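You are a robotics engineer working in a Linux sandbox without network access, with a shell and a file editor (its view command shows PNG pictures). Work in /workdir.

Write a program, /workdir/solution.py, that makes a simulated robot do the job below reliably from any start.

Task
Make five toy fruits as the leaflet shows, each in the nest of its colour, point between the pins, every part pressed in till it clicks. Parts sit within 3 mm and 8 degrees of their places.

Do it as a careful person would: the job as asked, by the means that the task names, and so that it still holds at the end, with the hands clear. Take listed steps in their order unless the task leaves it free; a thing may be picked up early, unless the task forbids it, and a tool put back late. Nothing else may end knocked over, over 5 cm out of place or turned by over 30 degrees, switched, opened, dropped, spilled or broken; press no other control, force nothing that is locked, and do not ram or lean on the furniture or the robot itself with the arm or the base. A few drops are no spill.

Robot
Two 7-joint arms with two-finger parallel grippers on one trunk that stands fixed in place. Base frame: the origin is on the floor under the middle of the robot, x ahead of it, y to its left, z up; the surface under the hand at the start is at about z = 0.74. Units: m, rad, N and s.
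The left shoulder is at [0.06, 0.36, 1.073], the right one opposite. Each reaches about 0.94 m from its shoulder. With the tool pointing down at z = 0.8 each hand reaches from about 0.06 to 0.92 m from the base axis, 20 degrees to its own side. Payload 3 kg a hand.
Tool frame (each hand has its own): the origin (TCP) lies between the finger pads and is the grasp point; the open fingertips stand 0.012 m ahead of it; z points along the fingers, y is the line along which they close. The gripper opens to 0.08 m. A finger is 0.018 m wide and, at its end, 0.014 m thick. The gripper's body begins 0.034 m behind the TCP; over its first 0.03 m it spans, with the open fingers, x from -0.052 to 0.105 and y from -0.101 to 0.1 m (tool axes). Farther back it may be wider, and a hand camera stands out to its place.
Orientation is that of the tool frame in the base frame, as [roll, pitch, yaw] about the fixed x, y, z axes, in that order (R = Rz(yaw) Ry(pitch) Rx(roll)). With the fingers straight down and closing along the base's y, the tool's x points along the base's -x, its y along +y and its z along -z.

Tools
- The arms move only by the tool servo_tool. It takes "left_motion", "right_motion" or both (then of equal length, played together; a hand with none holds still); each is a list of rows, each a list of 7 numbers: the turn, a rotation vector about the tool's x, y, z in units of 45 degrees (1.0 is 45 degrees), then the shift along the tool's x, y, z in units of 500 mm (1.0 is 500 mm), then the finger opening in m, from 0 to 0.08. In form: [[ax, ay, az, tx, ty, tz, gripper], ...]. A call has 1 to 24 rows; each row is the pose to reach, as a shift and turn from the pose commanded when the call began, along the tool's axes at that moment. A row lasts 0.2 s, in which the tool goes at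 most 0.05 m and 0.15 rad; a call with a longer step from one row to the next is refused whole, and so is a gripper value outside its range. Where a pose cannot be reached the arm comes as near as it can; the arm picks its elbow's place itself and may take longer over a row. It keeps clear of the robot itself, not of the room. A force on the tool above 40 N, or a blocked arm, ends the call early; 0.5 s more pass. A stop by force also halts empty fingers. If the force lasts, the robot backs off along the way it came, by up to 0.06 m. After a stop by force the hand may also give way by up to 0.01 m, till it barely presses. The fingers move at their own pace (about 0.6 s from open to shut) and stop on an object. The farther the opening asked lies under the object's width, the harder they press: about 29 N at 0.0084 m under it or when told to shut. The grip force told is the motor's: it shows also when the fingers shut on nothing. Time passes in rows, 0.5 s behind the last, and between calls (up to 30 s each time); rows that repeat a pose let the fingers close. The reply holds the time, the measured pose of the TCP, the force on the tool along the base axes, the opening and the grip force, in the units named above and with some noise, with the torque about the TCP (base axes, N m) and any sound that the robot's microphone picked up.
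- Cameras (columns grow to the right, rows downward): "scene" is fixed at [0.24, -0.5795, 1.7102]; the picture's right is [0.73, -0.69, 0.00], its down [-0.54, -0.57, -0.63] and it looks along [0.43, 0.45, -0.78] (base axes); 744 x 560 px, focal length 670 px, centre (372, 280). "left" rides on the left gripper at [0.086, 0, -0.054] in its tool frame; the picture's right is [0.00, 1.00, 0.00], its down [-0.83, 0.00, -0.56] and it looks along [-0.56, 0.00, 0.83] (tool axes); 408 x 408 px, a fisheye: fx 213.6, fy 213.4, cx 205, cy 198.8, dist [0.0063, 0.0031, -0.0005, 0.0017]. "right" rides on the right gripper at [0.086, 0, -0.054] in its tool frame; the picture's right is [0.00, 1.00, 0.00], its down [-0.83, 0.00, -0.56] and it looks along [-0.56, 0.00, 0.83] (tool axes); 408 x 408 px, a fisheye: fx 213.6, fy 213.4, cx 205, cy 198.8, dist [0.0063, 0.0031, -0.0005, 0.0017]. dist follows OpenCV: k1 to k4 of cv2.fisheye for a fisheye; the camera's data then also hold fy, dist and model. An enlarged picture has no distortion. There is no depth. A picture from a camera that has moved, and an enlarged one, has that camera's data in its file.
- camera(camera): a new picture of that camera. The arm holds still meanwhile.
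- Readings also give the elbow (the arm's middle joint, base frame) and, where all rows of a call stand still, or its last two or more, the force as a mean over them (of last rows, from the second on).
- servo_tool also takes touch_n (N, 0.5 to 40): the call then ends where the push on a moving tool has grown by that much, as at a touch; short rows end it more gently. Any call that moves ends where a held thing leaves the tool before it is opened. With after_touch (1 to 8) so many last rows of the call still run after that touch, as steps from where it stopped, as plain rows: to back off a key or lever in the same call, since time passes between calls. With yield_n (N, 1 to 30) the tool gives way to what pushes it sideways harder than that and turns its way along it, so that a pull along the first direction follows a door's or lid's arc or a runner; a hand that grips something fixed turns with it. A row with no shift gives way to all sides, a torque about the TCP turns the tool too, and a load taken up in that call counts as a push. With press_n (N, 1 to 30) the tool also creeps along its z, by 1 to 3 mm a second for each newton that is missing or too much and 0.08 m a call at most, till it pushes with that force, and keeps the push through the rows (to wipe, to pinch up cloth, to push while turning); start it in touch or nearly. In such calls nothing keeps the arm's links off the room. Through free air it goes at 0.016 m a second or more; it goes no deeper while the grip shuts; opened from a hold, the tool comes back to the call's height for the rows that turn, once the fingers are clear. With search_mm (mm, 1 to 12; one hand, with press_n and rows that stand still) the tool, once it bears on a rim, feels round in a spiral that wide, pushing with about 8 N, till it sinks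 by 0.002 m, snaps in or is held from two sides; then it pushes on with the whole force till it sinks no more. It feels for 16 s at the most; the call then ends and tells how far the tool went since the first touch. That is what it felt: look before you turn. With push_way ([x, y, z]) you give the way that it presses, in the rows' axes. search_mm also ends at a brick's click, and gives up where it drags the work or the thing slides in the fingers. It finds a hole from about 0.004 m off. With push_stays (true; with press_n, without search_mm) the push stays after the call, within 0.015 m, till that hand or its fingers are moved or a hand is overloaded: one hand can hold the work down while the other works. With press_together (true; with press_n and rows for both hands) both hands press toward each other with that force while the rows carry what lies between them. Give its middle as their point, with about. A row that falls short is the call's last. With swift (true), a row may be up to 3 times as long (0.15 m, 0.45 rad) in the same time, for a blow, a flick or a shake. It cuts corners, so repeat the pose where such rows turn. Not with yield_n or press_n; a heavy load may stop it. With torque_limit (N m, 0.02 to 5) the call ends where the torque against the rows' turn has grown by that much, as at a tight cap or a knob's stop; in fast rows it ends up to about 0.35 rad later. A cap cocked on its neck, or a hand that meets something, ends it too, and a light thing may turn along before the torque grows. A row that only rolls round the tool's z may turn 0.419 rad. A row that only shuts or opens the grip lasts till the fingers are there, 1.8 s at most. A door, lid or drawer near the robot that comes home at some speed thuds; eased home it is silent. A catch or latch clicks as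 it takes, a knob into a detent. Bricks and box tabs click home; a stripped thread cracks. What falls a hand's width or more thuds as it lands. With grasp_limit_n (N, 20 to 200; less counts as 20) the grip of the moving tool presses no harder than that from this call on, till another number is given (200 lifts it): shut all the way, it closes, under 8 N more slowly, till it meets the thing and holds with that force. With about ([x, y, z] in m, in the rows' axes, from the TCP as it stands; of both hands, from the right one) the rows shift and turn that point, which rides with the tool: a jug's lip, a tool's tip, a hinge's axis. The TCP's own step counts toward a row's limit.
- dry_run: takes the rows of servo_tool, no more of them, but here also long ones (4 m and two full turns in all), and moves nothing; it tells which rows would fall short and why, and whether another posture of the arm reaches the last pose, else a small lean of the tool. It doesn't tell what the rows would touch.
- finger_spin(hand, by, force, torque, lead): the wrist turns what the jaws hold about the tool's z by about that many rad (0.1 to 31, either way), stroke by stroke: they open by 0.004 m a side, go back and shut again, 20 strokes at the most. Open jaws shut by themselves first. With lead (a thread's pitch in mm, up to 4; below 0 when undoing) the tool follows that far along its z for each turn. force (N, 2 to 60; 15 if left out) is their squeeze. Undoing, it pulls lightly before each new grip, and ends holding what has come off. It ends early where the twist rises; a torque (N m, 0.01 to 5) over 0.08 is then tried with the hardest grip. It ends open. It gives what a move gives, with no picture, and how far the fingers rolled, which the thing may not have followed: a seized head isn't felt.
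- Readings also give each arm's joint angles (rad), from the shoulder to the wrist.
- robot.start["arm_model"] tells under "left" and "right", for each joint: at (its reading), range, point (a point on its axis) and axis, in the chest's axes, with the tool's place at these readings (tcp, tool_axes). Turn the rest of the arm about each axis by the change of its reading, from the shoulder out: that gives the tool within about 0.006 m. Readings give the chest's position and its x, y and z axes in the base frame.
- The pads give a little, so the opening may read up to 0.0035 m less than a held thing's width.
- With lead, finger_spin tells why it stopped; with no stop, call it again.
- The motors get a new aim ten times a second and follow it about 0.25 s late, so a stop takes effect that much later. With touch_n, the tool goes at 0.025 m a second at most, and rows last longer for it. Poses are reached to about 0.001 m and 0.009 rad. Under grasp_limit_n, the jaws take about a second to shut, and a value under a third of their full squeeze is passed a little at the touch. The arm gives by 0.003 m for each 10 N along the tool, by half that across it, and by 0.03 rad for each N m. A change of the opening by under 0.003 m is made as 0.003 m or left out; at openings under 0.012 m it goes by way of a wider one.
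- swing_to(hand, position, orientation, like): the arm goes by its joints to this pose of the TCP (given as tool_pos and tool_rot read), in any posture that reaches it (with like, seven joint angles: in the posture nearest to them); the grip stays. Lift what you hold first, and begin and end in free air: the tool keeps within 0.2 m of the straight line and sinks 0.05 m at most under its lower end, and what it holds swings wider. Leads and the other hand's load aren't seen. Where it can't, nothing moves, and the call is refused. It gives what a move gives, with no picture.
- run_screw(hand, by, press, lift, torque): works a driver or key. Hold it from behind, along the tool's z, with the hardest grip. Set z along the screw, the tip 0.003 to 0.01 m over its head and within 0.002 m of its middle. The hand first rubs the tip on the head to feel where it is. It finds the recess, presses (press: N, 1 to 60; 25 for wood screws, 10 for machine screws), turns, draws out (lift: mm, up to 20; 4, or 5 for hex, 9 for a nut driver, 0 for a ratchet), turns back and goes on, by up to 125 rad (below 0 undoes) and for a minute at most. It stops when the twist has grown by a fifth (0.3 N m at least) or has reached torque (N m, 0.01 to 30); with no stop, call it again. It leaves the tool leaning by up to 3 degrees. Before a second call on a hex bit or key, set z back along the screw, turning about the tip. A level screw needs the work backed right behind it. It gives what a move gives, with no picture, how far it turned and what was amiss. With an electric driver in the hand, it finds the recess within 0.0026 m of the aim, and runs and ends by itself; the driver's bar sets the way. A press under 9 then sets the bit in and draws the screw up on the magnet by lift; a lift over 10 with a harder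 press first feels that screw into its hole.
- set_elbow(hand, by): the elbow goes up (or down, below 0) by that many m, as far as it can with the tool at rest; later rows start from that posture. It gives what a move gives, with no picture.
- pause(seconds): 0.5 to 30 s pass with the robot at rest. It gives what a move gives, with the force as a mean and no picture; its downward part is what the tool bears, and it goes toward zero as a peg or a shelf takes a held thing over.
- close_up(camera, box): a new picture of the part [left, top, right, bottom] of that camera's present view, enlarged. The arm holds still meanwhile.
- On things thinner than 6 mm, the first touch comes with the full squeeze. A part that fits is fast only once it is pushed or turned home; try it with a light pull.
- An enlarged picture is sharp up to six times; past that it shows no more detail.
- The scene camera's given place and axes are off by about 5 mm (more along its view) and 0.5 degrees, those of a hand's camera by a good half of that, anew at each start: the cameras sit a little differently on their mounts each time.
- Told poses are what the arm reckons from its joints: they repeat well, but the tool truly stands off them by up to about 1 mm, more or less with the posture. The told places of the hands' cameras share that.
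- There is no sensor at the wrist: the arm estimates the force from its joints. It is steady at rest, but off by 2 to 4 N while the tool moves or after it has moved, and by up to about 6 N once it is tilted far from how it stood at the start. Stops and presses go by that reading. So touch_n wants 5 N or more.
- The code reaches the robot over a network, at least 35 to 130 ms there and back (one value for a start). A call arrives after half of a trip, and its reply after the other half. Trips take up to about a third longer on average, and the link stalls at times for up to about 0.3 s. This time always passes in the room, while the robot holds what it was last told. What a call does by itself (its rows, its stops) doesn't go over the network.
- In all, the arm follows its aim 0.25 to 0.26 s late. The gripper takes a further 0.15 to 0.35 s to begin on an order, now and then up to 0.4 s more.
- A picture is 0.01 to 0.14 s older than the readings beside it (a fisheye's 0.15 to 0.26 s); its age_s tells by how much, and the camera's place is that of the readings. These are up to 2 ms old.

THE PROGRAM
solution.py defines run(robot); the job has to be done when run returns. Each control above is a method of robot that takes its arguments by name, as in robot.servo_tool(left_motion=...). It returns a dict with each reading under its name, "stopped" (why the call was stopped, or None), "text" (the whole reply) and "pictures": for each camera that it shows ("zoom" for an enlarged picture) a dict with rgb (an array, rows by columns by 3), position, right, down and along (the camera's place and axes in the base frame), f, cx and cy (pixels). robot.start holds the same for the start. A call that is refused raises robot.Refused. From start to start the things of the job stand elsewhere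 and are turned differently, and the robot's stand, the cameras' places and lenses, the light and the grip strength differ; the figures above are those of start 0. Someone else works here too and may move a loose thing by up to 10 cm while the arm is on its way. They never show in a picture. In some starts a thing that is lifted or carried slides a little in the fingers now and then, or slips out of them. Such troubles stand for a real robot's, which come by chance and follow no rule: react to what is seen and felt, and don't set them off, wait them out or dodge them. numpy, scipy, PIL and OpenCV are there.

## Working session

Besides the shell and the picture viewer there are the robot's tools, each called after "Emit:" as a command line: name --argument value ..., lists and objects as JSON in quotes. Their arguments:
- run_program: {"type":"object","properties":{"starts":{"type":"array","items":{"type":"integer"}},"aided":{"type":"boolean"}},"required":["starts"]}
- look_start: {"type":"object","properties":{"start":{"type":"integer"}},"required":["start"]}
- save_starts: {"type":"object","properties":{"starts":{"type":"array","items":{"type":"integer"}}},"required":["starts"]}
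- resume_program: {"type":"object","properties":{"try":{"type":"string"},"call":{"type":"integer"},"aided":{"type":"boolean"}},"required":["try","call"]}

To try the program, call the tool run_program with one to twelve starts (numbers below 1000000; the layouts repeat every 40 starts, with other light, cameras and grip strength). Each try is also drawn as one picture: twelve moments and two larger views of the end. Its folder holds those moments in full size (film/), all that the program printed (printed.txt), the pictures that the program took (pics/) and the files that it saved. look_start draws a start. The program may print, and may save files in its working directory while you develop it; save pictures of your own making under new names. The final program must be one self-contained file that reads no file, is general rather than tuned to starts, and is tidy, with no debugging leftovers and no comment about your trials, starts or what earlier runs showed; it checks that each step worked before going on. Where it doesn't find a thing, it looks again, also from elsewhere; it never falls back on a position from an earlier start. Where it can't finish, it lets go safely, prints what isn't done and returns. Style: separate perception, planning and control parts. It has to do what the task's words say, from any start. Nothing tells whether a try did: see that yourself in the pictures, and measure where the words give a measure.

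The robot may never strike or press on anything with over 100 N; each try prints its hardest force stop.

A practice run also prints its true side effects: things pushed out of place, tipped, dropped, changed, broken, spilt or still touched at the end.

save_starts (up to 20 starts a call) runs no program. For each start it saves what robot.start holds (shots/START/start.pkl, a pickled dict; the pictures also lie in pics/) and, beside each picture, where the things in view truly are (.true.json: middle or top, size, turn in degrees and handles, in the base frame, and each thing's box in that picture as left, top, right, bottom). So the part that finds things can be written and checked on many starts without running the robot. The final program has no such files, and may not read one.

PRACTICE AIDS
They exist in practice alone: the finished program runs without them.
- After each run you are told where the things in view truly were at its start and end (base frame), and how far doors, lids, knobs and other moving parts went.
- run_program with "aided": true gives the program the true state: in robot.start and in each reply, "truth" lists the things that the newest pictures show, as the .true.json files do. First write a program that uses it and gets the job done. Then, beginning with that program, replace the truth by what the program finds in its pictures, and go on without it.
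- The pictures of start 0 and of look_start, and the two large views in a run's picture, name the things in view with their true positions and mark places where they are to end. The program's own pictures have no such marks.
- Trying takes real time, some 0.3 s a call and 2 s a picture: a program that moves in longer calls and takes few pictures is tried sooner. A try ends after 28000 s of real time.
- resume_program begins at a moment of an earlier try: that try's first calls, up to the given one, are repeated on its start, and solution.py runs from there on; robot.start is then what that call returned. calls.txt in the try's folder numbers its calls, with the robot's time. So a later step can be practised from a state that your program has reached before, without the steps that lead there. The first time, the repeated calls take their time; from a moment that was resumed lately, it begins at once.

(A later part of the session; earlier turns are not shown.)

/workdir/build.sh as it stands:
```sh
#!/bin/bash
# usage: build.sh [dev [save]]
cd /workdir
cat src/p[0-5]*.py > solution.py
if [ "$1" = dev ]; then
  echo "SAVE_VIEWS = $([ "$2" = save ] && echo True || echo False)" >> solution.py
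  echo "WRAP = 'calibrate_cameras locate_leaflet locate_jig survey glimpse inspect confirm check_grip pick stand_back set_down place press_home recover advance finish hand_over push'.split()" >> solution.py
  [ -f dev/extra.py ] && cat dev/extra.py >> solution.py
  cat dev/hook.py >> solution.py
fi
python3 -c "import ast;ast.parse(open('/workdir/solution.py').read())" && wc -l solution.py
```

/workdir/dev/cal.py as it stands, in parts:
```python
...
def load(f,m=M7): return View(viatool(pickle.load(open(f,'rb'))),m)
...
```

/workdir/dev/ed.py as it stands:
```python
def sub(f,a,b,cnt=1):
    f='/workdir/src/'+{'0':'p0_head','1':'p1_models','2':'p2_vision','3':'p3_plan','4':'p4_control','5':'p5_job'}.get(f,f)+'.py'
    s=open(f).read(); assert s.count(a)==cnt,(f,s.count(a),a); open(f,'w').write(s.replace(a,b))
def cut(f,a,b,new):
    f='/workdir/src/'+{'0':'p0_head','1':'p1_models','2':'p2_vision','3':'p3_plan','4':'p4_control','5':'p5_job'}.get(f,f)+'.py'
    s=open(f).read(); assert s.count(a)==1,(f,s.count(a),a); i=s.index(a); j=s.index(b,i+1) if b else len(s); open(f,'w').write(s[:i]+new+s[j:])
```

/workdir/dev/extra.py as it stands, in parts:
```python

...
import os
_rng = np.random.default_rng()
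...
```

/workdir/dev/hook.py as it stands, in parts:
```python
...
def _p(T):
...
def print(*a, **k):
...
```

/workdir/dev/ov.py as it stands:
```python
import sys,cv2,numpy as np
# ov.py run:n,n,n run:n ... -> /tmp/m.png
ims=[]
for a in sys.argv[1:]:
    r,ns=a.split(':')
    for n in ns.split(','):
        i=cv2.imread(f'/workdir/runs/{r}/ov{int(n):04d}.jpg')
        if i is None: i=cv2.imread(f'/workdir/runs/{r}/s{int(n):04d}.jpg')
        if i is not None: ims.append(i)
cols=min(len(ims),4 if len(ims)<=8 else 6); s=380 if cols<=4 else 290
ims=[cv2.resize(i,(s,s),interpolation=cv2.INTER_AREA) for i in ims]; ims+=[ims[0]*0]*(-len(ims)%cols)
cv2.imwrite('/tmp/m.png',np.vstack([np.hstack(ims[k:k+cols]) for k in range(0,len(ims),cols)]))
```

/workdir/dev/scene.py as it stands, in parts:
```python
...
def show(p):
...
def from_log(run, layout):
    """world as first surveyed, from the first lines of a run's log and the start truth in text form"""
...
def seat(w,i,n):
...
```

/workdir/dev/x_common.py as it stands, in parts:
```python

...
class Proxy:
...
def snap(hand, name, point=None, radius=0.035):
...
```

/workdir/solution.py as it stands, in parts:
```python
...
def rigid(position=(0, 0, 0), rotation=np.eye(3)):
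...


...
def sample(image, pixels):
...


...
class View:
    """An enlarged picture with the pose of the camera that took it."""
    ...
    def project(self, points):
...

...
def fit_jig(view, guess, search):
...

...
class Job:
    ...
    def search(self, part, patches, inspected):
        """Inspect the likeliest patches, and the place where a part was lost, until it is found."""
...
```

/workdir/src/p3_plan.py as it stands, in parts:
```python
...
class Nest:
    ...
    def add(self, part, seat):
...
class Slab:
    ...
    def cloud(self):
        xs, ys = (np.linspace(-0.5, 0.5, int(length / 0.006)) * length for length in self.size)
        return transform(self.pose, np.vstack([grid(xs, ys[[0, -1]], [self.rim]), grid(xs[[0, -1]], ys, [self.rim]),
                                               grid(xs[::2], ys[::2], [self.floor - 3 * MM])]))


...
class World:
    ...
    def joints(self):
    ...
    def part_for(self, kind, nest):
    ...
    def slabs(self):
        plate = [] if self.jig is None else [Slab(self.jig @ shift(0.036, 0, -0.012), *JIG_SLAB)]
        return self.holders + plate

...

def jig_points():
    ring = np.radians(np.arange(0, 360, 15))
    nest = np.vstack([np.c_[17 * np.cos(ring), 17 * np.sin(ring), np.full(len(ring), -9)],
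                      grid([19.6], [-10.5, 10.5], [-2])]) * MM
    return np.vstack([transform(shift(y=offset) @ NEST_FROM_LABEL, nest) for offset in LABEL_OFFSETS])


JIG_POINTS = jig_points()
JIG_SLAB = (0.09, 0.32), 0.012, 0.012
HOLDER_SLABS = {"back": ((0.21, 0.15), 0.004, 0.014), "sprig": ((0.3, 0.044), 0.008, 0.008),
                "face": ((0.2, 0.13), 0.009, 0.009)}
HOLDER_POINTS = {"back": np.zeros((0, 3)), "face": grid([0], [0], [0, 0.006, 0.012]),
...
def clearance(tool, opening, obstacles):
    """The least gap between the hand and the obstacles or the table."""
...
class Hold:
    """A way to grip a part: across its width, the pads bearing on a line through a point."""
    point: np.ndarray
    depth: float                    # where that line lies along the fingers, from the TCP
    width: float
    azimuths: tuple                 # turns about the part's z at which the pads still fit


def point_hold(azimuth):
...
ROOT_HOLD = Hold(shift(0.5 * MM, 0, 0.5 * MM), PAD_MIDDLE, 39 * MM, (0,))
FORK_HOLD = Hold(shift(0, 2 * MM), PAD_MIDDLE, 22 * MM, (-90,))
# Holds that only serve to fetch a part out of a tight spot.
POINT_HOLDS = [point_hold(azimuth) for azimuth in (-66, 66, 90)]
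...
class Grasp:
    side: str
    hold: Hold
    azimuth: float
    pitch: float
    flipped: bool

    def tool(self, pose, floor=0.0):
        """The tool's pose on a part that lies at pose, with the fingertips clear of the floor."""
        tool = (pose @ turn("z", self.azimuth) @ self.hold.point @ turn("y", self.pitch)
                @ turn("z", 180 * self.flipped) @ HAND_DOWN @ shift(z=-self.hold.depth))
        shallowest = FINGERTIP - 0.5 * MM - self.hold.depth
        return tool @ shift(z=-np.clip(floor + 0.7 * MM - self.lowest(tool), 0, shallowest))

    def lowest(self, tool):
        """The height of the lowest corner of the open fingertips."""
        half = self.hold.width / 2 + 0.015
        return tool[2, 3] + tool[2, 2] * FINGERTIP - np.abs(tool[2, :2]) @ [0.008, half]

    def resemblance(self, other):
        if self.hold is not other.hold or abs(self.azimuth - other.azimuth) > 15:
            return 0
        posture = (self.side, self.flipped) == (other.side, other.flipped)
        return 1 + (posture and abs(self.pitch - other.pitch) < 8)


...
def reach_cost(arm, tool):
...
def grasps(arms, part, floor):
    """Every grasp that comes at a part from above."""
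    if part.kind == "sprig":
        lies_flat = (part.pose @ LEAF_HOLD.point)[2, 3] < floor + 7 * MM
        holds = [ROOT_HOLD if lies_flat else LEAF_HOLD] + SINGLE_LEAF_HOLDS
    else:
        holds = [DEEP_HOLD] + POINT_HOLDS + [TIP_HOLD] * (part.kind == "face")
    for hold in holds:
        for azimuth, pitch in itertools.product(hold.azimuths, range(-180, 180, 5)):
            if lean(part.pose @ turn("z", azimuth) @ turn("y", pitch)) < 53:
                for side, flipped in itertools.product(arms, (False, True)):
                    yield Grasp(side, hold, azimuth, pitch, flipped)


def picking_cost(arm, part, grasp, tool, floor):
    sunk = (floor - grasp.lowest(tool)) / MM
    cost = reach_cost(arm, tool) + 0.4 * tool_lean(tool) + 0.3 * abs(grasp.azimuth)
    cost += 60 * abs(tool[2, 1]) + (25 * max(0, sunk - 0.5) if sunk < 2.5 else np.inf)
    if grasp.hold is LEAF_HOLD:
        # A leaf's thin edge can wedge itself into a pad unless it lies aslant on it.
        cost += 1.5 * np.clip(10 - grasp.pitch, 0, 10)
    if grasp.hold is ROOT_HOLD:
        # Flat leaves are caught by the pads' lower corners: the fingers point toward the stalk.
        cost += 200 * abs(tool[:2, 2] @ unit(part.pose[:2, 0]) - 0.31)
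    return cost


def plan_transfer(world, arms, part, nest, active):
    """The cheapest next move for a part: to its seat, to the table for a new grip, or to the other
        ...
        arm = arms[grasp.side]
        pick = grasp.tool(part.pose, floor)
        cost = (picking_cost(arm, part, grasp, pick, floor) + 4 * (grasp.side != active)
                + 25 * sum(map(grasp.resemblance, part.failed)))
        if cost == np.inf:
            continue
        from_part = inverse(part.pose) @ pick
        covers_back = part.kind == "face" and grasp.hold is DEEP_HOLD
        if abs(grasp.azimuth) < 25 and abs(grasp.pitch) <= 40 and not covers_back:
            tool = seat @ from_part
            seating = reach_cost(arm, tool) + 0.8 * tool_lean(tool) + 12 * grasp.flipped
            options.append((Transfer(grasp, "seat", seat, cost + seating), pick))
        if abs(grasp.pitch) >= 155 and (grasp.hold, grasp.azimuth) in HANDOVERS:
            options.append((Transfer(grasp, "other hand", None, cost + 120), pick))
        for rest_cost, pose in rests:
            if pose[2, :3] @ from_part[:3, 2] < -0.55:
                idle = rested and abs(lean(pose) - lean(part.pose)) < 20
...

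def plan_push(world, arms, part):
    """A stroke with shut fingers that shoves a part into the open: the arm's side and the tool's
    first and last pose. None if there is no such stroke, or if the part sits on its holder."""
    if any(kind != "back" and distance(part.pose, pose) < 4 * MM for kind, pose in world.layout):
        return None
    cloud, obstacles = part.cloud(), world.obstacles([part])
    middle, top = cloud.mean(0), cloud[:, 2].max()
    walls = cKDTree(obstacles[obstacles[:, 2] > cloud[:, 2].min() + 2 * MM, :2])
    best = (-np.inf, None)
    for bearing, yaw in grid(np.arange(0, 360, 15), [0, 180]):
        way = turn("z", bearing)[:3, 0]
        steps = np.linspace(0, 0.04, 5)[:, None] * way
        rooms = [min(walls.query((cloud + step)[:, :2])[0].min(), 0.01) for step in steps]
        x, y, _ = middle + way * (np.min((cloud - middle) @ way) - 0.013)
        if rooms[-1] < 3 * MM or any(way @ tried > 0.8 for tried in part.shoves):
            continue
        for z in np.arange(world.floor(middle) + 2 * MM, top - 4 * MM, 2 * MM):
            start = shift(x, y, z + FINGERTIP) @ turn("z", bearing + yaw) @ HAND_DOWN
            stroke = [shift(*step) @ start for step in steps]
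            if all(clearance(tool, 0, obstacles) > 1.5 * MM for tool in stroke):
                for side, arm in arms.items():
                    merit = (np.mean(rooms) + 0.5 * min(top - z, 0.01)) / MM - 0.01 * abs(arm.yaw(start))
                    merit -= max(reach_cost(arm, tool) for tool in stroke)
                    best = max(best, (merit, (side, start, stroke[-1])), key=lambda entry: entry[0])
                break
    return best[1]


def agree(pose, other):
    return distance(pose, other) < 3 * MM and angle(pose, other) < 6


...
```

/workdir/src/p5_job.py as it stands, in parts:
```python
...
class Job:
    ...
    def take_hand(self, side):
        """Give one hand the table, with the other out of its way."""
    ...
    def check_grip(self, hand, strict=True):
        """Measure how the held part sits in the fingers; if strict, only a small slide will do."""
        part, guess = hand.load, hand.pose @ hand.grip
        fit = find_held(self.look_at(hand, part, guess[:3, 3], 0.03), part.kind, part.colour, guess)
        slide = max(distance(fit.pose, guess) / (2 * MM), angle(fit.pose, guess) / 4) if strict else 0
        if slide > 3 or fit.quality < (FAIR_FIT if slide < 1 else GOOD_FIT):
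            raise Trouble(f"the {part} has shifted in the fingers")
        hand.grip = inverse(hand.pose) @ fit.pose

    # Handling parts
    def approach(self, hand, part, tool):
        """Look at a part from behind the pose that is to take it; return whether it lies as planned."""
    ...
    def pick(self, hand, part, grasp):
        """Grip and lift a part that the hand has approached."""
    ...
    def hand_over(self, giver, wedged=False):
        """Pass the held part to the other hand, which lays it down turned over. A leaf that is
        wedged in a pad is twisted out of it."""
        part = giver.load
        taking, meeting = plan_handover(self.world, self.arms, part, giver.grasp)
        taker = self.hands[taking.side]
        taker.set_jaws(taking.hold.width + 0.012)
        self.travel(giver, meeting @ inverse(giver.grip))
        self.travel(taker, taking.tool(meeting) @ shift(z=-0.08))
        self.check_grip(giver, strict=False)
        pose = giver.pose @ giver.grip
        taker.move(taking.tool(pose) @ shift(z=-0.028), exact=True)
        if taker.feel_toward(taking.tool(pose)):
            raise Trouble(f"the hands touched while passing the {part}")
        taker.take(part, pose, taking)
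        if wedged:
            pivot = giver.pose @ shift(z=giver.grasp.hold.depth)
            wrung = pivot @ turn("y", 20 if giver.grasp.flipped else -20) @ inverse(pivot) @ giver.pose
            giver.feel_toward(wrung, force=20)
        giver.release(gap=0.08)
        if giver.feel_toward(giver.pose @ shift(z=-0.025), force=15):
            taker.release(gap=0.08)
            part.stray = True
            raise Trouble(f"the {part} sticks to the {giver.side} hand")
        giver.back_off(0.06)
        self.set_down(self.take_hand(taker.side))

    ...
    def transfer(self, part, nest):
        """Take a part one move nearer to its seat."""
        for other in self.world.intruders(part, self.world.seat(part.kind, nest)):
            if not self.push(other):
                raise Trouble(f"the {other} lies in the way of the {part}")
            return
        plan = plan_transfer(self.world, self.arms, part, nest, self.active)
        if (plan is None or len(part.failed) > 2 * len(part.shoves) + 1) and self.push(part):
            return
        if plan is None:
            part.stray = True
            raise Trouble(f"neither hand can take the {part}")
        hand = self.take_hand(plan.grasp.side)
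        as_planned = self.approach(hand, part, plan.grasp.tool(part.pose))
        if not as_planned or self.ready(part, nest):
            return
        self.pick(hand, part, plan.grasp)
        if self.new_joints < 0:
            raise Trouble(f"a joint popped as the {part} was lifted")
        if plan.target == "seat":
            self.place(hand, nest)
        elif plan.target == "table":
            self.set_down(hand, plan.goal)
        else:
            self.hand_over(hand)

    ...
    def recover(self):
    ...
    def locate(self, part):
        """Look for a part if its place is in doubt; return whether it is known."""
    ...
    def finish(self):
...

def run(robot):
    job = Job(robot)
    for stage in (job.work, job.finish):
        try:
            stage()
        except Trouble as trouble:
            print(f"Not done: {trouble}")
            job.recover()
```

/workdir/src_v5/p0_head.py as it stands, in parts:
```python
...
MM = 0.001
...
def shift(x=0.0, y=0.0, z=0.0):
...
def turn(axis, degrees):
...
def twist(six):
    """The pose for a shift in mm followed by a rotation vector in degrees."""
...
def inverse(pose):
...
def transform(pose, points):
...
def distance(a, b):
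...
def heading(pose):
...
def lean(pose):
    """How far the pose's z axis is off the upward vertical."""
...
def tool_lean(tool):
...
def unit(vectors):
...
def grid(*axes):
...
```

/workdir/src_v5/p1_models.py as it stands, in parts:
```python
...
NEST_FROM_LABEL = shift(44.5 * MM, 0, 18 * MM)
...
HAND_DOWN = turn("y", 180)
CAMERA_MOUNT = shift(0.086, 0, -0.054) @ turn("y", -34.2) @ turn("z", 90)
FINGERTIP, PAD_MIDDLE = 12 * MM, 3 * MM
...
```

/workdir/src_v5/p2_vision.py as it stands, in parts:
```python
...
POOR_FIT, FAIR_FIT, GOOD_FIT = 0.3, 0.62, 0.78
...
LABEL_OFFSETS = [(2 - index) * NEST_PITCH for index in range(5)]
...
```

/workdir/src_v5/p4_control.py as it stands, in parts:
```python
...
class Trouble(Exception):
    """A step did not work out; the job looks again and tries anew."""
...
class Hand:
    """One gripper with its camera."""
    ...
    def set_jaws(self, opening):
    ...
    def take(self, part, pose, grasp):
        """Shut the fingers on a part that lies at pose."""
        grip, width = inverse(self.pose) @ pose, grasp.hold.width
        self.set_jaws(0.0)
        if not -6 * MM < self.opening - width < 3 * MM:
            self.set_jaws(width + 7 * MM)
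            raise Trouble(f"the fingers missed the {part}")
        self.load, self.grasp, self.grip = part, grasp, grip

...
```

```bash
cd /workdir/dev && python3 - <<'EOF'
from ed import *
sub('3','''    azimuths: tuple                 # turns about the part's z at which the pads still fit
''','''    azimuths: tuple                 # turns about the part's z at which the pads still fit
    shut_to: float = 0.0            # the opening that is asked for
''')
sub('3','''FORK_HOLD = Hold(shift(0, 2 * MM), PAD_MIDDLE, 22 * MM, (-90,))
''','''# A finger that is driven far into the fork between the leaves jams there.
FORK_HOLD = Hold(shift(0, 2 * MM), PAD_MIDDLE, 22 * MM, (-90,), 19.5 * MM)
''')
sub('4','''        self.set_jaws(0.0)
        if not -6''','''        self.set_jaws(grasp.hold.shut_to)
        if not -6''')
sub('3','''    flipped: bool

    def tool''','''    flipped: bool
    roll: float = 0.0               # levels the fingers on a part that lies aslant

    def tool''')
sub('3','''        tool = (pose @ turn("z", self.azimuth) @ self.hold.point @ turn("y", self.pitch)
                @ turn("z", 180 * self.flipped) @ HAND_DOWN @ shift(z=-self.hold.depth))
''','''        tool = (pose @ turn("z", self.azimuth) @ self.hold.point @ turn("x", self.roll)
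                @ turn("y", self.pitch) @ turn("z", 180 * self.flipped) @ HAND_DOWN
                @ shift(z=-self.hold.depth))
''')
sub('3','''    for hold in holds:
        for azimuth, pitch in itertools.product(hold.azimuths, range(-180, 180, 5)):
            if lean(part.pose @ turn("z", azimuth) @ turn("y", pitch)) < 53:
                for side, flipped in itertools.product(arms, (False, True)):
                    yield Grasp(side, hold, azimuth, pitch, flipped)
''','''    for hold, azimuth in ((hold, azimuth) for hold in holds for azimuth in hold.azimuths):
        frame = part.pose @ turn("z", azimuth)
        slant = np.degrees(np.arcsin(frame[2, 1])) * np.sign(frame[2, 2])
        rolls = [0.0] + [-np.clip(slant, -15, 15)] * int(abs(slant) > 4)
        for roll, pitch in itertools.product(rolls, range(-180, 180, 5)):
            if lean(frame @ turn("x", roll) @ turn("y", pitch)) < 53:
                for side, flipped in itertools.product(arms, (False, True)):
                    yield Grasp(side, hold, azimuth, pitch, flipped, roll)
''')
sub('3','''    cost = reach_cost(arm, tool) + 0.4 * tool_lean(tool) + 0.3 * abs(grasp.azimuth)
''','''    cost = reach_cost(arm, tool) + 0.4 * tool_lean(tool) + 0.3 * abs(grasp.azimuth) + 2 * abs(grasp.roll)
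''')
sub('3','''abs(grasp.pitch) <= 40 and not covers_back:''','''abs(grasp.pitch) <= 40 and not (covers_back or grasp.roll):''')
sub('3','''"face": ((0.2, 0.13), 0.009, 0.009)}''','''"face": ((0.208, 0.138), 0.009, 0.009)}''')
sub('3','''np.linspace(-0.5, 0.5, int(length / 0.006)) * length for length in self.size)
        return transform(self.pose, np.vstack([grid(xs, ys[[0, -1]], [self.rim]), grid(xs[[0, -1]], ys, [self.rim]),
                                               grid(xs[::2], ys[::2], [self.floor - 3 * MM])]))
''','''np.linspace(-0.5, 0.5, int(length / 0.004)) * length for length in self.size)
        rim = np.vstack([grid(xs, ys[[0, -1]], [self.rim]), grid(xs[[0, -1]], ys, [self.rim])])
        return transform(self.pose, np.vstack([rim, grid(xs[::3], ys[::3], [self.floor - 3 * MM])]))
''')
EOF
cd .. && ./build.sh && cat > /tmp/t.py <<'EOF'
import sys; sys.path.insert(0,'/workdir/dev')
from scene import *
w,arms=from_log('060_start89',9); seat(w,0,1)
part=w.part_for('sprig',w.nests[0])
for rx in (-8,8):
    part.pose=shift(0.8261,-0.0616,0.7425)@turn('z',-165.7)@turn('x',180+rx)@turn('y',4)
    p=plan_transfer(w,arms,part,w.nests[0],'right'); print(show(p),p and p.grasp.roll, p and p.grasp.tool(part.pose)[2,:3])
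w,arms=from_log('060_start86',6); seat(w,0,2)
part=w.part_for('face',w.nests[0]); part.pose=shift(0.6829,-0.3159,0.7398)@turn('z',-26.4)
for i in range(4):
    p=plan_transfer(w,arms,part,w.nests[0],'right'); print(show(p)); part.failed.append(p.grasp)
EOF
python3 /tmp/t.py; python3 - <<'EOF'
from PIL import Image
import glob
print(glob.glob('/workdir/runs/060_start86/pics/*')[:5], len(glob.glob('/workdir/runs/060_start86/pics/*')))
EOF
python3 dev/ov.py 060_start86:24,398,402,413
```

```text
1818 solution.py
right ROOT_HOLD az0 p165 F -> other hand cost 284 7.999999999999992 [ 0.191 -0.    -0.981]
right ROOT_HOLD az0 p165  -> other hand cost 285 -8.000000000000004 [-0.191 -0.    -0.981]
right POINT_HOLDS az-66 p0 F -> table cost 68
right TIP_HOLD az-42 p0  -> table cost 79
right DEEP_HOLD az-42 p0  -> table cost 79
right TIP_HOLD az-22 p0  -> seat cost 85
['/workdir/runs/060_start86/pics/1844_zoom.png', '/workdir/runs/060_start86/pics/408_zoom.png', '/workdir/runs/060_start86/pics/1429_zoom.json', '/workdir/runs/060_start86/pics/366_zoom.png', '/workdir/runs/060_start86/pics/624_zoom.json'] 1140[ WARN:0@0.006] global loadsave.cpp:275 findDecoder imread_('/workdir/runs/060_start86/ov0024.jpg'): can't open/read file: check file path/integrity
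[ WARN:0@0.006] global loadsave.cpp:275 findDecoder imread_('/workdir/runs/060_start86/s0024.jpg'): can't open/read file: check file path/integrity
```

View /tmp/m.png

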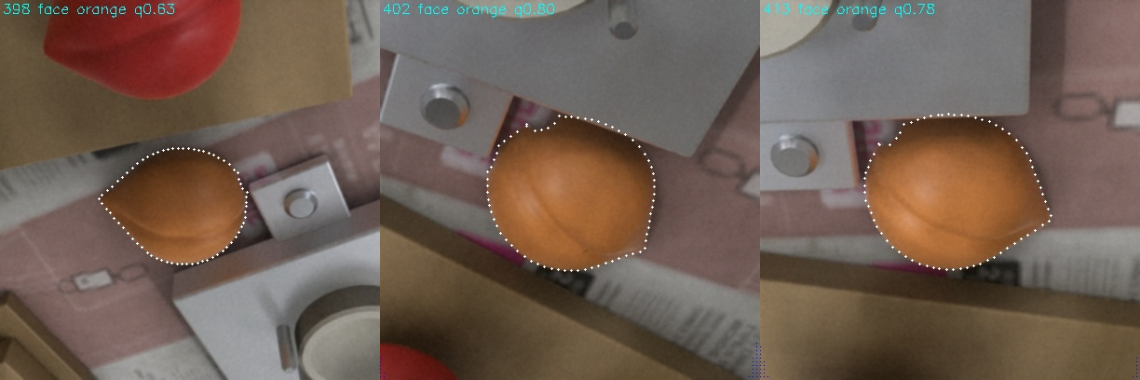

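```bash
cd /workdir && cat > /tmp/r.py <<'EOF'
import sys; sys.path.insert(0,'/workdir')
from solution import *
import json,glob,re
outs=[]
for run in ('060_start86','060_start89'):
    L=open(f'/workdir/runs/{run}/log.txt').read().splitlines()
    l=next(l for l in L if '  jig q' in l); n=int(re.match(r'\[\s*(\d+)',l)[1]); print(l)
    fs=sorted(glob.glob(f'/workdir/runs/{run}/pics/*_zoom.png'),key=lambda f:abs(int(f.split('/')[-1].split('_')[0])-n))
    f=fs[0]; d=json.load(open(f[:-3]+'json')); print(f,{k:d[k] for k in d if k in('f','cx','cy','position')})
    rgb=cv2.imread(f)[...,::-1]
    pose=rigid(d['position'],np.array([d['right'],d['down'],d['along']]).T)
    v=View(dict(rgb=rgb,f=d['f'],cx=d['cx'],cy=d['cy']),pose,np.ones(3,np.float32))
    m=re.search(r'\(([-\d.]+),([-\d.]+),([-\d.]+)\) h([-\d.]+)',l); x,y,z,h=map(float,m.groups())
    fit=fit_jig(v,shift(x*MM,y*MM,z*MM)@turn('z',h),6); print(fit.quality)
    xs=np.arange(110,-30,-0.333); ys=np.arange(200,-200,-0.333)
    P=grid(xs,ys,[0]).reshape(len(xs),len(ys),3)*MM
    im=np.clip(sample(v.image,v.project(transform(fit.pose,P)))*1.2,0,255).astype(np.uint8).copy()
    for X in (-9,81,36): cv2.line(im,(0,int((110-X)*3)),(1200,int((110-X)*3)),(255,0,0),1)
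    for Y in (-160,160,-180,180): cv2.line(im,(int((200-Y)*3),0),(int((200-Y)*3),420),(255,0,0),1)
    outs.append(im)
cv2.imwrite('/tmp/m.png',np.vstack(outs)[...,::-1])
EOF
python3 /tmp/r.py
```

```text
[  26   33.1]   jig q0.99 (580.1,-134.1,751.8) h-0.2 l0.0
/workdir/runs/060_start86/pics/026_zoom.png {'position': [0.4951, -0.3004, 1.0551], 'f': 324.7, 'cx': 412.3, 'cy': 179.7}
0.0
[  24   29.5]   jig q0.97 (679.6,-134.6,751.1) h-0.3 l0.0
/workdir/runs/060_start89/pics/024_zoom.png {'position': [0.494, -0.3013, 1.0542], 'f': 320.7, 'cx': 412.3, 'cy': 178.4}
0.0
```

View /tmp/m.png

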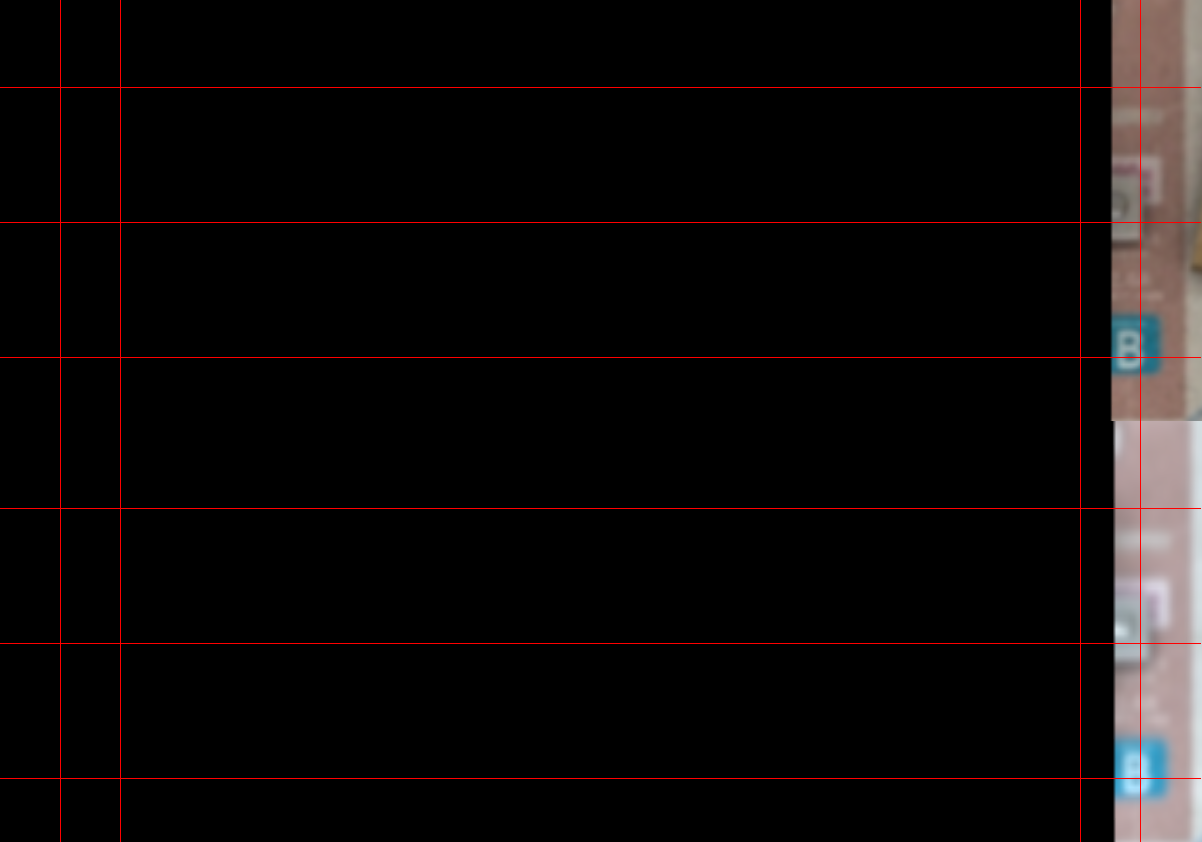

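```bash
cd /workdir && python3 - <<'EOF'
s=open('/tmp/r.py').read()
s=s.replace("f=fs[0]; d=json.load","m=re.search(r'\\(([-\\d.]+),([-\\d.]+)',l); f=min(fs[:14],key=lambda f:abs(json.load(open(f[:-3]+'json'))['position'][1]-float(m[2])*MM)+abs(json.load(open(f[:-3]+'json'))['position'][2]-1.004)); d=json.load")
open('/tmp/r.py','w').write(s)
EOF
python3 /tmp/r.py
```

```text
[  26   33.1]   jig q0.99 (580.1,-134.1,751.8) h-0.2 l0.0
/workdir/runs/060_start86/pics/030_zoom.png {'position': [0.4969, -0.1339, 1.0028], 'f': 193.1, 'cx': 208.3, 'cy': 310.0}
0.9777777777777777
[  24   29.5]   jig q0.97 (679.6,-134.6,751.1) h-0.3 l0.0
/workdir/runs/060_start89/pics/028_zoom.png {'position': [0.5951, -0.1362, 1.0041], 'f': 196.0, 'cx': 211.6, 'cy': 308.4}
1.0
```

View /tmp/m.png

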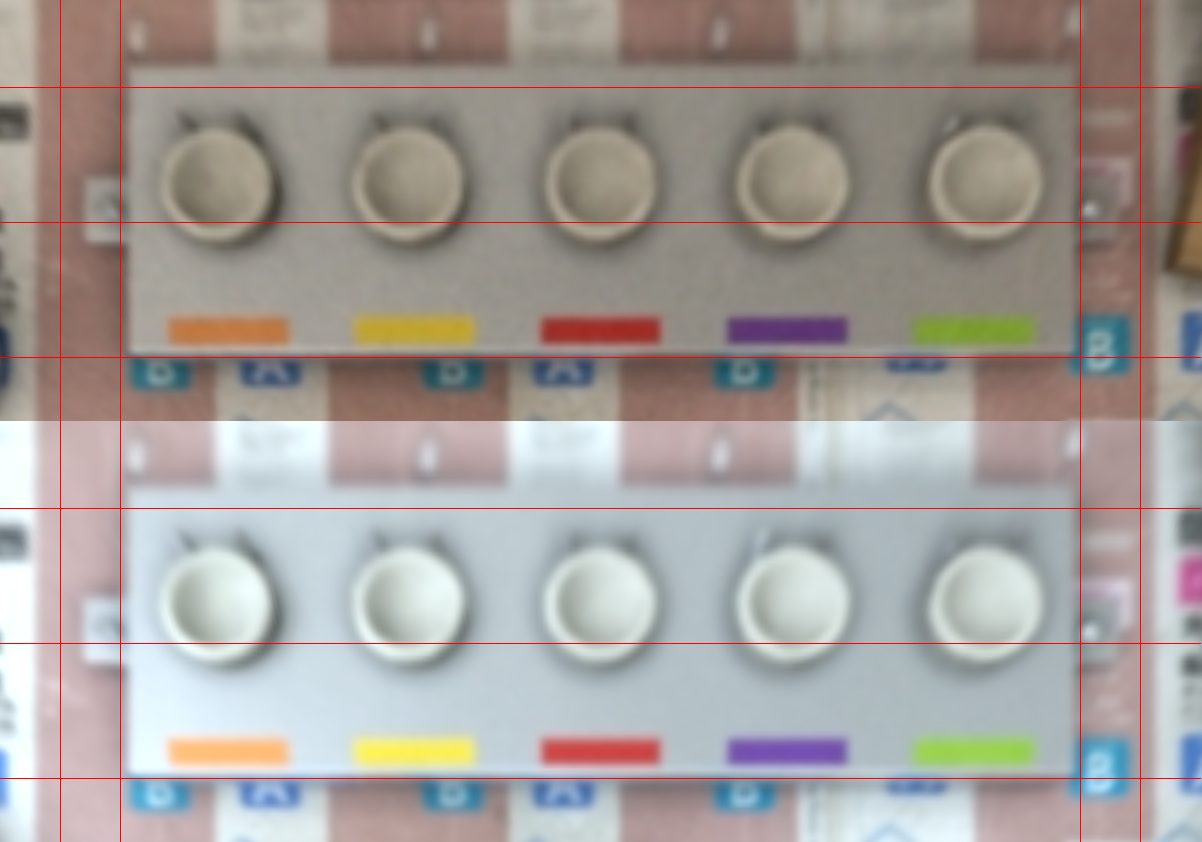

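```bash
cd /workdir/dev && python3 - <<'EOF'
from ed import *
sub('3','self.jig @ shift(0.036, 0, -0.012)','self.jig @ shift(0.04, 0, -0.012)')
sub('3','JIG_SLAB = (0.09, 0.32), 0.012, 0.012','JIG_SLAB = (0.098, 0.318), 0.012, 0.012')
cut('3','def jig_points():','JIG_POINTS = ','''def jig_points():
    """Points on the nests, their pins and the lugs that hold the plate down."""
    ring = np.radians(np.arange(0, 360, 15))
    nest = np.vstack([np.c_[17 * np.cos(ring), 17 * np.sin(ring), np.full(len(ring), -9)],
                      grid([19.6], [-10.5, 10.5], [-2])]) * MM
    lugs = grid(np.linspace(32, 56, 5), [-178, -168, 168, 178], [-7]) * MM
    return np.vstack([transform(shift(y=y) @ NEST_FROM_LABEL, nest) for y in LABEL_OFFSETS] + [lugs])


''')
cut('3','def plan_push(','def agree(','''def ways_out(cloud, obstacles):
    """Yield the straight slides that give a part more room: bearing, steps and the room gained."""
    walls = cKDTree(obstacles[obstacles[:, 2] > cloud[:, 2].min() + 2 * MM, :2])
    for bearing in range(0, 360, 15):
        steps = np.linspace(0, 0.1, 11)[:, None] * turn("z", bearing)[:3, 0]
        rooms = np.array([min(walls.query((cloud + step)[:, :2])[0].min(), 0.02) for step in steps])
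        passable = np.cumprod((rooms > 2 * MM) | (np.arange(11) < 2))
        last = np.argmax(rooms * passable)
        if rooms[last] * passable[last] > rooms[0] + 5 * MM:
            yield bearing, steps[:last + 1], rooms[last] - rooms[0]


def plan_push(world, arms, part):
    """A stroke with shut fingers that shoves a part into the open: the arm's side and the tool's
    first and last pose. None if there is no such stroke, or if the part sits on its holder."""
    if any(kind != "back" and distance(part.pose, pose) < 4 * MM for kind, pose in world.layout):
        return None
    cloud, obstacles = part.cloud(), world.obstacles([part])
    middle, top = cloud.mean(0), cloud[:, 2].max()
    best = (-np.inf, None)
    for (bearing, steps, gain), yaw in itertools.product(ways_out(cloud, obstacles), (0, 180)):
        way = unit(steps[-1])
        if any(way @ tried > 0.8 for tried in part.shoves):
            continue
        x, y, _ = middle + way * (np.min((cloud - middle) @ way) - 0.013)
        for z in np.arange(world.floor(middle) + 2 * MM, top - 4 * MM, 2 * MM):
            start = shift(x, y, z + FINGERTIP) @ turn("z", bearing + yaw) @ HAND_DOWN
            stroke = [start] + [rigid(step + 4 * MM * way) @ start for step in steps]
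            if all(clearance(tool, 0, obstacles) > 1.5 * MM for tool in stroke):
                for side, arm in arms.items():
                    cost = max(reach_cost(arm, tool) for tool in stroke) + 0.01 * abs(arm.yaw(start))
                    merit = (gain + min(top - z, 0.01)) / MM - len(steps) - cost
                    best = max(best, (merit, (side, start, stroke[-1])), key=lambda entry: entry[0])
                break
    return best[1]


''')
sub('5','len(part.failed) > 2 * len(part.shoves) + 1','len(part.failed) > 2 * len(part.shoves) + 2')
sub('5','''        if slide > 3 or fit.quality < (FAIR_FIT if slide < 1 else GOOD_FIT):
            raise Trouble(f"the {part} has shifted in the fingers")
        hand.grip = inverse(hand.pose) @ fit.pose
''','''        if slide <= 3 and fit.quality >= (FAIR_FIT if slide < 1 else GOOD_FIT):
            hand.grip = inverse(hand.pose) @ fit.pose
        elif strict:
            raise Trouble(f"the {part} has shifted in the fingers")
''')
sub('5','''        if wedged:
''','''        if wedged and giver.grasp.hold is not FORK_HOLD:
''')
EOF
cd .. && ./build.sh && cat >> /tmp/t.py <<'EOF'
def pushes(w,part):
    for i in range(4):
        t=time.time(); s=plan_push(w,arms,part)
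        if s is None: print('none');break
        way=unit((s[2]-s[1])[:3,3]); print(s[0],s[1][:3,3],s[2][:3,3],heading(s[1]@HAND_DOWN),f'{time.time()-t:.1f}s'); part.shoves.append(way)
pushes(w,part)
w,arms=from_log('058_start58',18); seat(w,0,3); seat(w,1,1); seat(w,2,1); seat(w,3,1)
part=w.part_for('back',w.nests[4]); part.pose=shift(0.6032,-0.1064,0.7624)@turn('z',-70.9)@turn('x',-138.8)
for i in range(3):
    p=plan_transfer(w,arms,part,w.nests[4],'right'); print(show(p),p.grasp.roll); part.failed.append(p.grasp)
pushes(w,part)
EOF
python3 /tmp/t.py
python3 - <<'EOF'
s=open('/workdir/dev/x_common.py').read()+'''
def run(robot):
    job = Job(Proxy(robot, 0)); w = job.world
    job.hands['left'].mount = CAMERA_MOUNT @ twist(np.array(ML))
    job.hands['right'].mount = CAMERA_MOUNT @ twist(np.array(MR))
    w.jig = shift(0.68,-0.184,0.7515)
    w.nests = [Nest(c, o, {}) for c, o in zip(['orange', 'yellow', 'red', 'purple', 'green'], LABEL_OFFSETS)]
    nest = w.nests[1]
    p = w.part_for('back', nest); p.missing = False; nest.add(p, w.seat('back', nest))
    job.link.clicks = w.joints()
    part = w.part_for('sprig', nest); part.missing = False
    hand = job.hands['right']; job.active = 'right'
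    hand.jaws = 0.0; hand.load = part; hand.grasp = Grasp('right', ROOT_HOLD, 0, 175, False)
    hand.grip = twist(np.array([-0.6, 0.4, 10, -0.1, 4.9, -0.1]))
    _take = Hand.take
    def take(self, part, pose, grasp):
        _take(self, part, pose, grasp)
        if grasp.hold is FORK_HOLD:
            print('fork', self.opening, self.link.readings[self.side + '_grip_force']); snap(self, 'fork')
    Hand.take = take
    for i in range(8):
        try:
            if hand.load is None:
                job.locate(part)
                floor = w.floor(part.pose[:3, 3])
                gs = [g for g in grasps(job.arms, part, floor) if g.hold is ROOT_HOLD and g.side == ('left', 'right')[i // 2 % 2] and not g.roll]
                g = min(gs, key=lambda g: picking_cost(job.arms[g.side], part, g, g.tool(part.pose, floor), floor))
                hand = job.take_hand(g.side)
                job.approach(hand, part, g.tool(part.pose)); job.pick(hand, part, g)
            job.hand_over(hand)
            print('result', _p(part.pose), part.stray)
        except Trouble as t:
            print(t); job.recover()
    job.finish()
'''
import re
L=[l for l in open('/workdir/runs/060_start80/log.txt') if 'mount q' in l]; print(L)
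v=[[float(x) for x in re.findall(r'-?\d+\.\d*',l[l.index(' d['):])] for l in L]
open('/workdir/dev/x_fork.py','w').write(s+f'ML, MR = {v[0]}, {v[1]}\n')
EOF
cp dev/x_fork.py dev/extra.py && ./build.sh dev
```

```text
1830 solution.py
right ROOT_HOLD az0 p165 F -> other hand cost 284 7.999999999999992 [ 0.191 -0.    -0.981]
right ROOT_HOLD az0 p165  -> other hand cost 285 -8.000000000000004 [-0.191 -0.    -0.981]
right POINT_HOLDS az-66 p0 F -> table cost 68
right TIP_HOLD az-42 p0  -> table cost 79
right DEEP_HOLD az-42 p0  -> table cost 79
right TIP_HOLD az-22 p0  -> seat cost 85
none
right DEEP_HOLD az42 p-170  -> other hand cost 244 -15.0
right DEEP_HOLD az-42 p165  -> other hand cost 264 -15.0
left DEEP_HOLD az42 p-170 F -> other hand cost 273 -15.0
left [ 0.629 -0.108  0.786] [ 0.595 -0.108  0.786] -1.4033418597069752e-14 1.1s
left [ 0.624 -0.134  0.786] [ 0.593 -0.102  0.786] -45.000000000000014 0.5s
left [ 0.621 -0.086  0.786] [ 0.59  -0.117  0.786] 44.999999999999986 0.4s
none
['[   6    8.3]   mount q0.97 d[-0.9  0.8  2.8] r[-0.1 -0.2  0. ]\n', '[  10   11.6]   mount q1.00 d[-0.5  0.9  6.2] r[ 0.1 -0.1  0.2]\n']
2006 solution.py
```

Emit:
resume_program --try "060_start80" --call 890

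```text
start 80: the program ran to its end; ended at 2001 s after 288 calls; force stops 5, the hardest at 60 N; side effects: none; picture: runs/061_start80/film.png
truly, at the start (base frame, m): orange back shell middle [0.614, 0.143, 0.752], turned -50.0 degrees; dark leaf sprig middle [0.813, -0.034, 0.758], turned -76.0 degrees; orange face shell middle [0.836, -0.474, 0.768], turned -118.0 degrees; yellow back shell middle [0.747, 0.11, 0.752], turned -90.0 degrees; dark leaf sprig middle [0.823, -0.094, 0.758], turned -87.0 degrees; yellow face shell middle [0.895, -0.51, 0.768], turned -63.0 degrees; red back shell middle [0.633, 0.086, 0.752], turned -5.0 degrees; dark leaf sprig middle [0.834, -0.156, 0.758], turned -78.0 degrees; red face shell middle [0.774, -0.461, 0.768], turned -88.0 degrees; purple back shell middle [0.719, 0.169, 0.752], turned 85.0 degrees; dark leaf sprig middle [0.844, -0.218, 0.758], turned -72.0 degrees; purple face shell middle [0.775, -0.529, 0.768], turned -148.0 degrees; green back shell middle [0.68, 0.123, 0.752], turned -135.0 degrees; dark leaf sprig middle [0.854, -0.278, 0.758], turned -83.0 degrees; green face shell middle [0.839, -0.537, 0.768], turned -83.0 degrees; sprig rest middle [0.833, -0.156, 0.748], turned -80.0 degrees
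truly, at the end (base frame, m): orange back shell middle [0.728, -0.06, 0.762], turned -92.0 degrees; dark leaf sprig middle [0.705, -0.06, 0.771], turned -91.0 degrees; orange face shell middle [0.728, -0.06, 0.78], turned -91.0 degrees; yellow back shell middle [0.728, -0.122, 0.762], turned -89.0 degrees; dark leaf sprig middle [0.581, 0.01, 0.742], turned -124.0 degrees; yellow face shell middle [0.895, -0.51, 0.768], turned -63.0 degrees; red back shell middle [0.728, -0.184, 0.762], turned -92.0 degrees; dark leaf sprig middle [0.834, -0.156, 0.758], turned -78.0 degrees; red face shell middle [0.774, -0.461, 0.768], turned -88.0 degrees; purple back shell middle [0.728, -0.246, 0.762], turned -91.0 degrees; dark leaf sprig middle [0.844, -0.218, 0.758], turned -72.0 degrees; purple face shell middle [0.775, -0.529, 0.768], turned -148.0 degrees; green back shell middle [0.728, -0.308, 0.762], turned -91.0 degrees; dark leaf sprig middle [0.854, -0.278, 0.758], turned -83.0 degrees; green face shell middle [0.839, -0.537, 0.768], turned -83.0 degrees; blender jug middle [0.665, 0.7, 0.776], turned -90.0 degrees
fork 0.0177 32.6
result (580.0,-34.0,743.3) h0.0 l0.0 True
fork 0.0187 38.3
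result (579.4,-35.5,743.0) h-0.8 l4.4 False
fork 0.0187 38.7
result (579.3,-33.4,743.3) h1.5 l174.2 False
the fingers missed the sprig
fork 0.0187 37.6
result (579.9,-35.0,742.9) h1.7 l4.3 False
fork 0.0187 36.6
result (577.9,-34.2,743.6) h29.7 l173.3 False
the fingers missed the sprig
While recovering: the left arm stopped in row 2 (left hand): the force on the tool passed its limit at 49 N (the readings are from after the stop) (hand on the other arm); the commanded pose is now the measured one
While recovering: the left arm stopped in row 2 (left hand): the force on the tool passed its limit at 53 N (the readings are from after the stop) (hand on the other arm); the commanded pose is now the measured one
While recovering: the left arm stopped in row 2 (left hand): the force on the tool passed its limit at 55 N (the readings are from after the stop) (hand on the other arm); the commanded pose is now the measured one
the left arm stopped in row 3 (right hand): the force on the tool passed its limit at 55 N (the readings are from after the stop) (hand on the other arm); the commanded pose is now the measured one
While recovering: the sprig slipped out of the fingers
Not done: orange back, orange sprig, orange face, yellow sprig, yellow face, red back, red sprig, red face, purple back, purple sprig, purple face, green back, green sprig, green face
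calls 288 time 2000.8 elbow -0.3731 216
```

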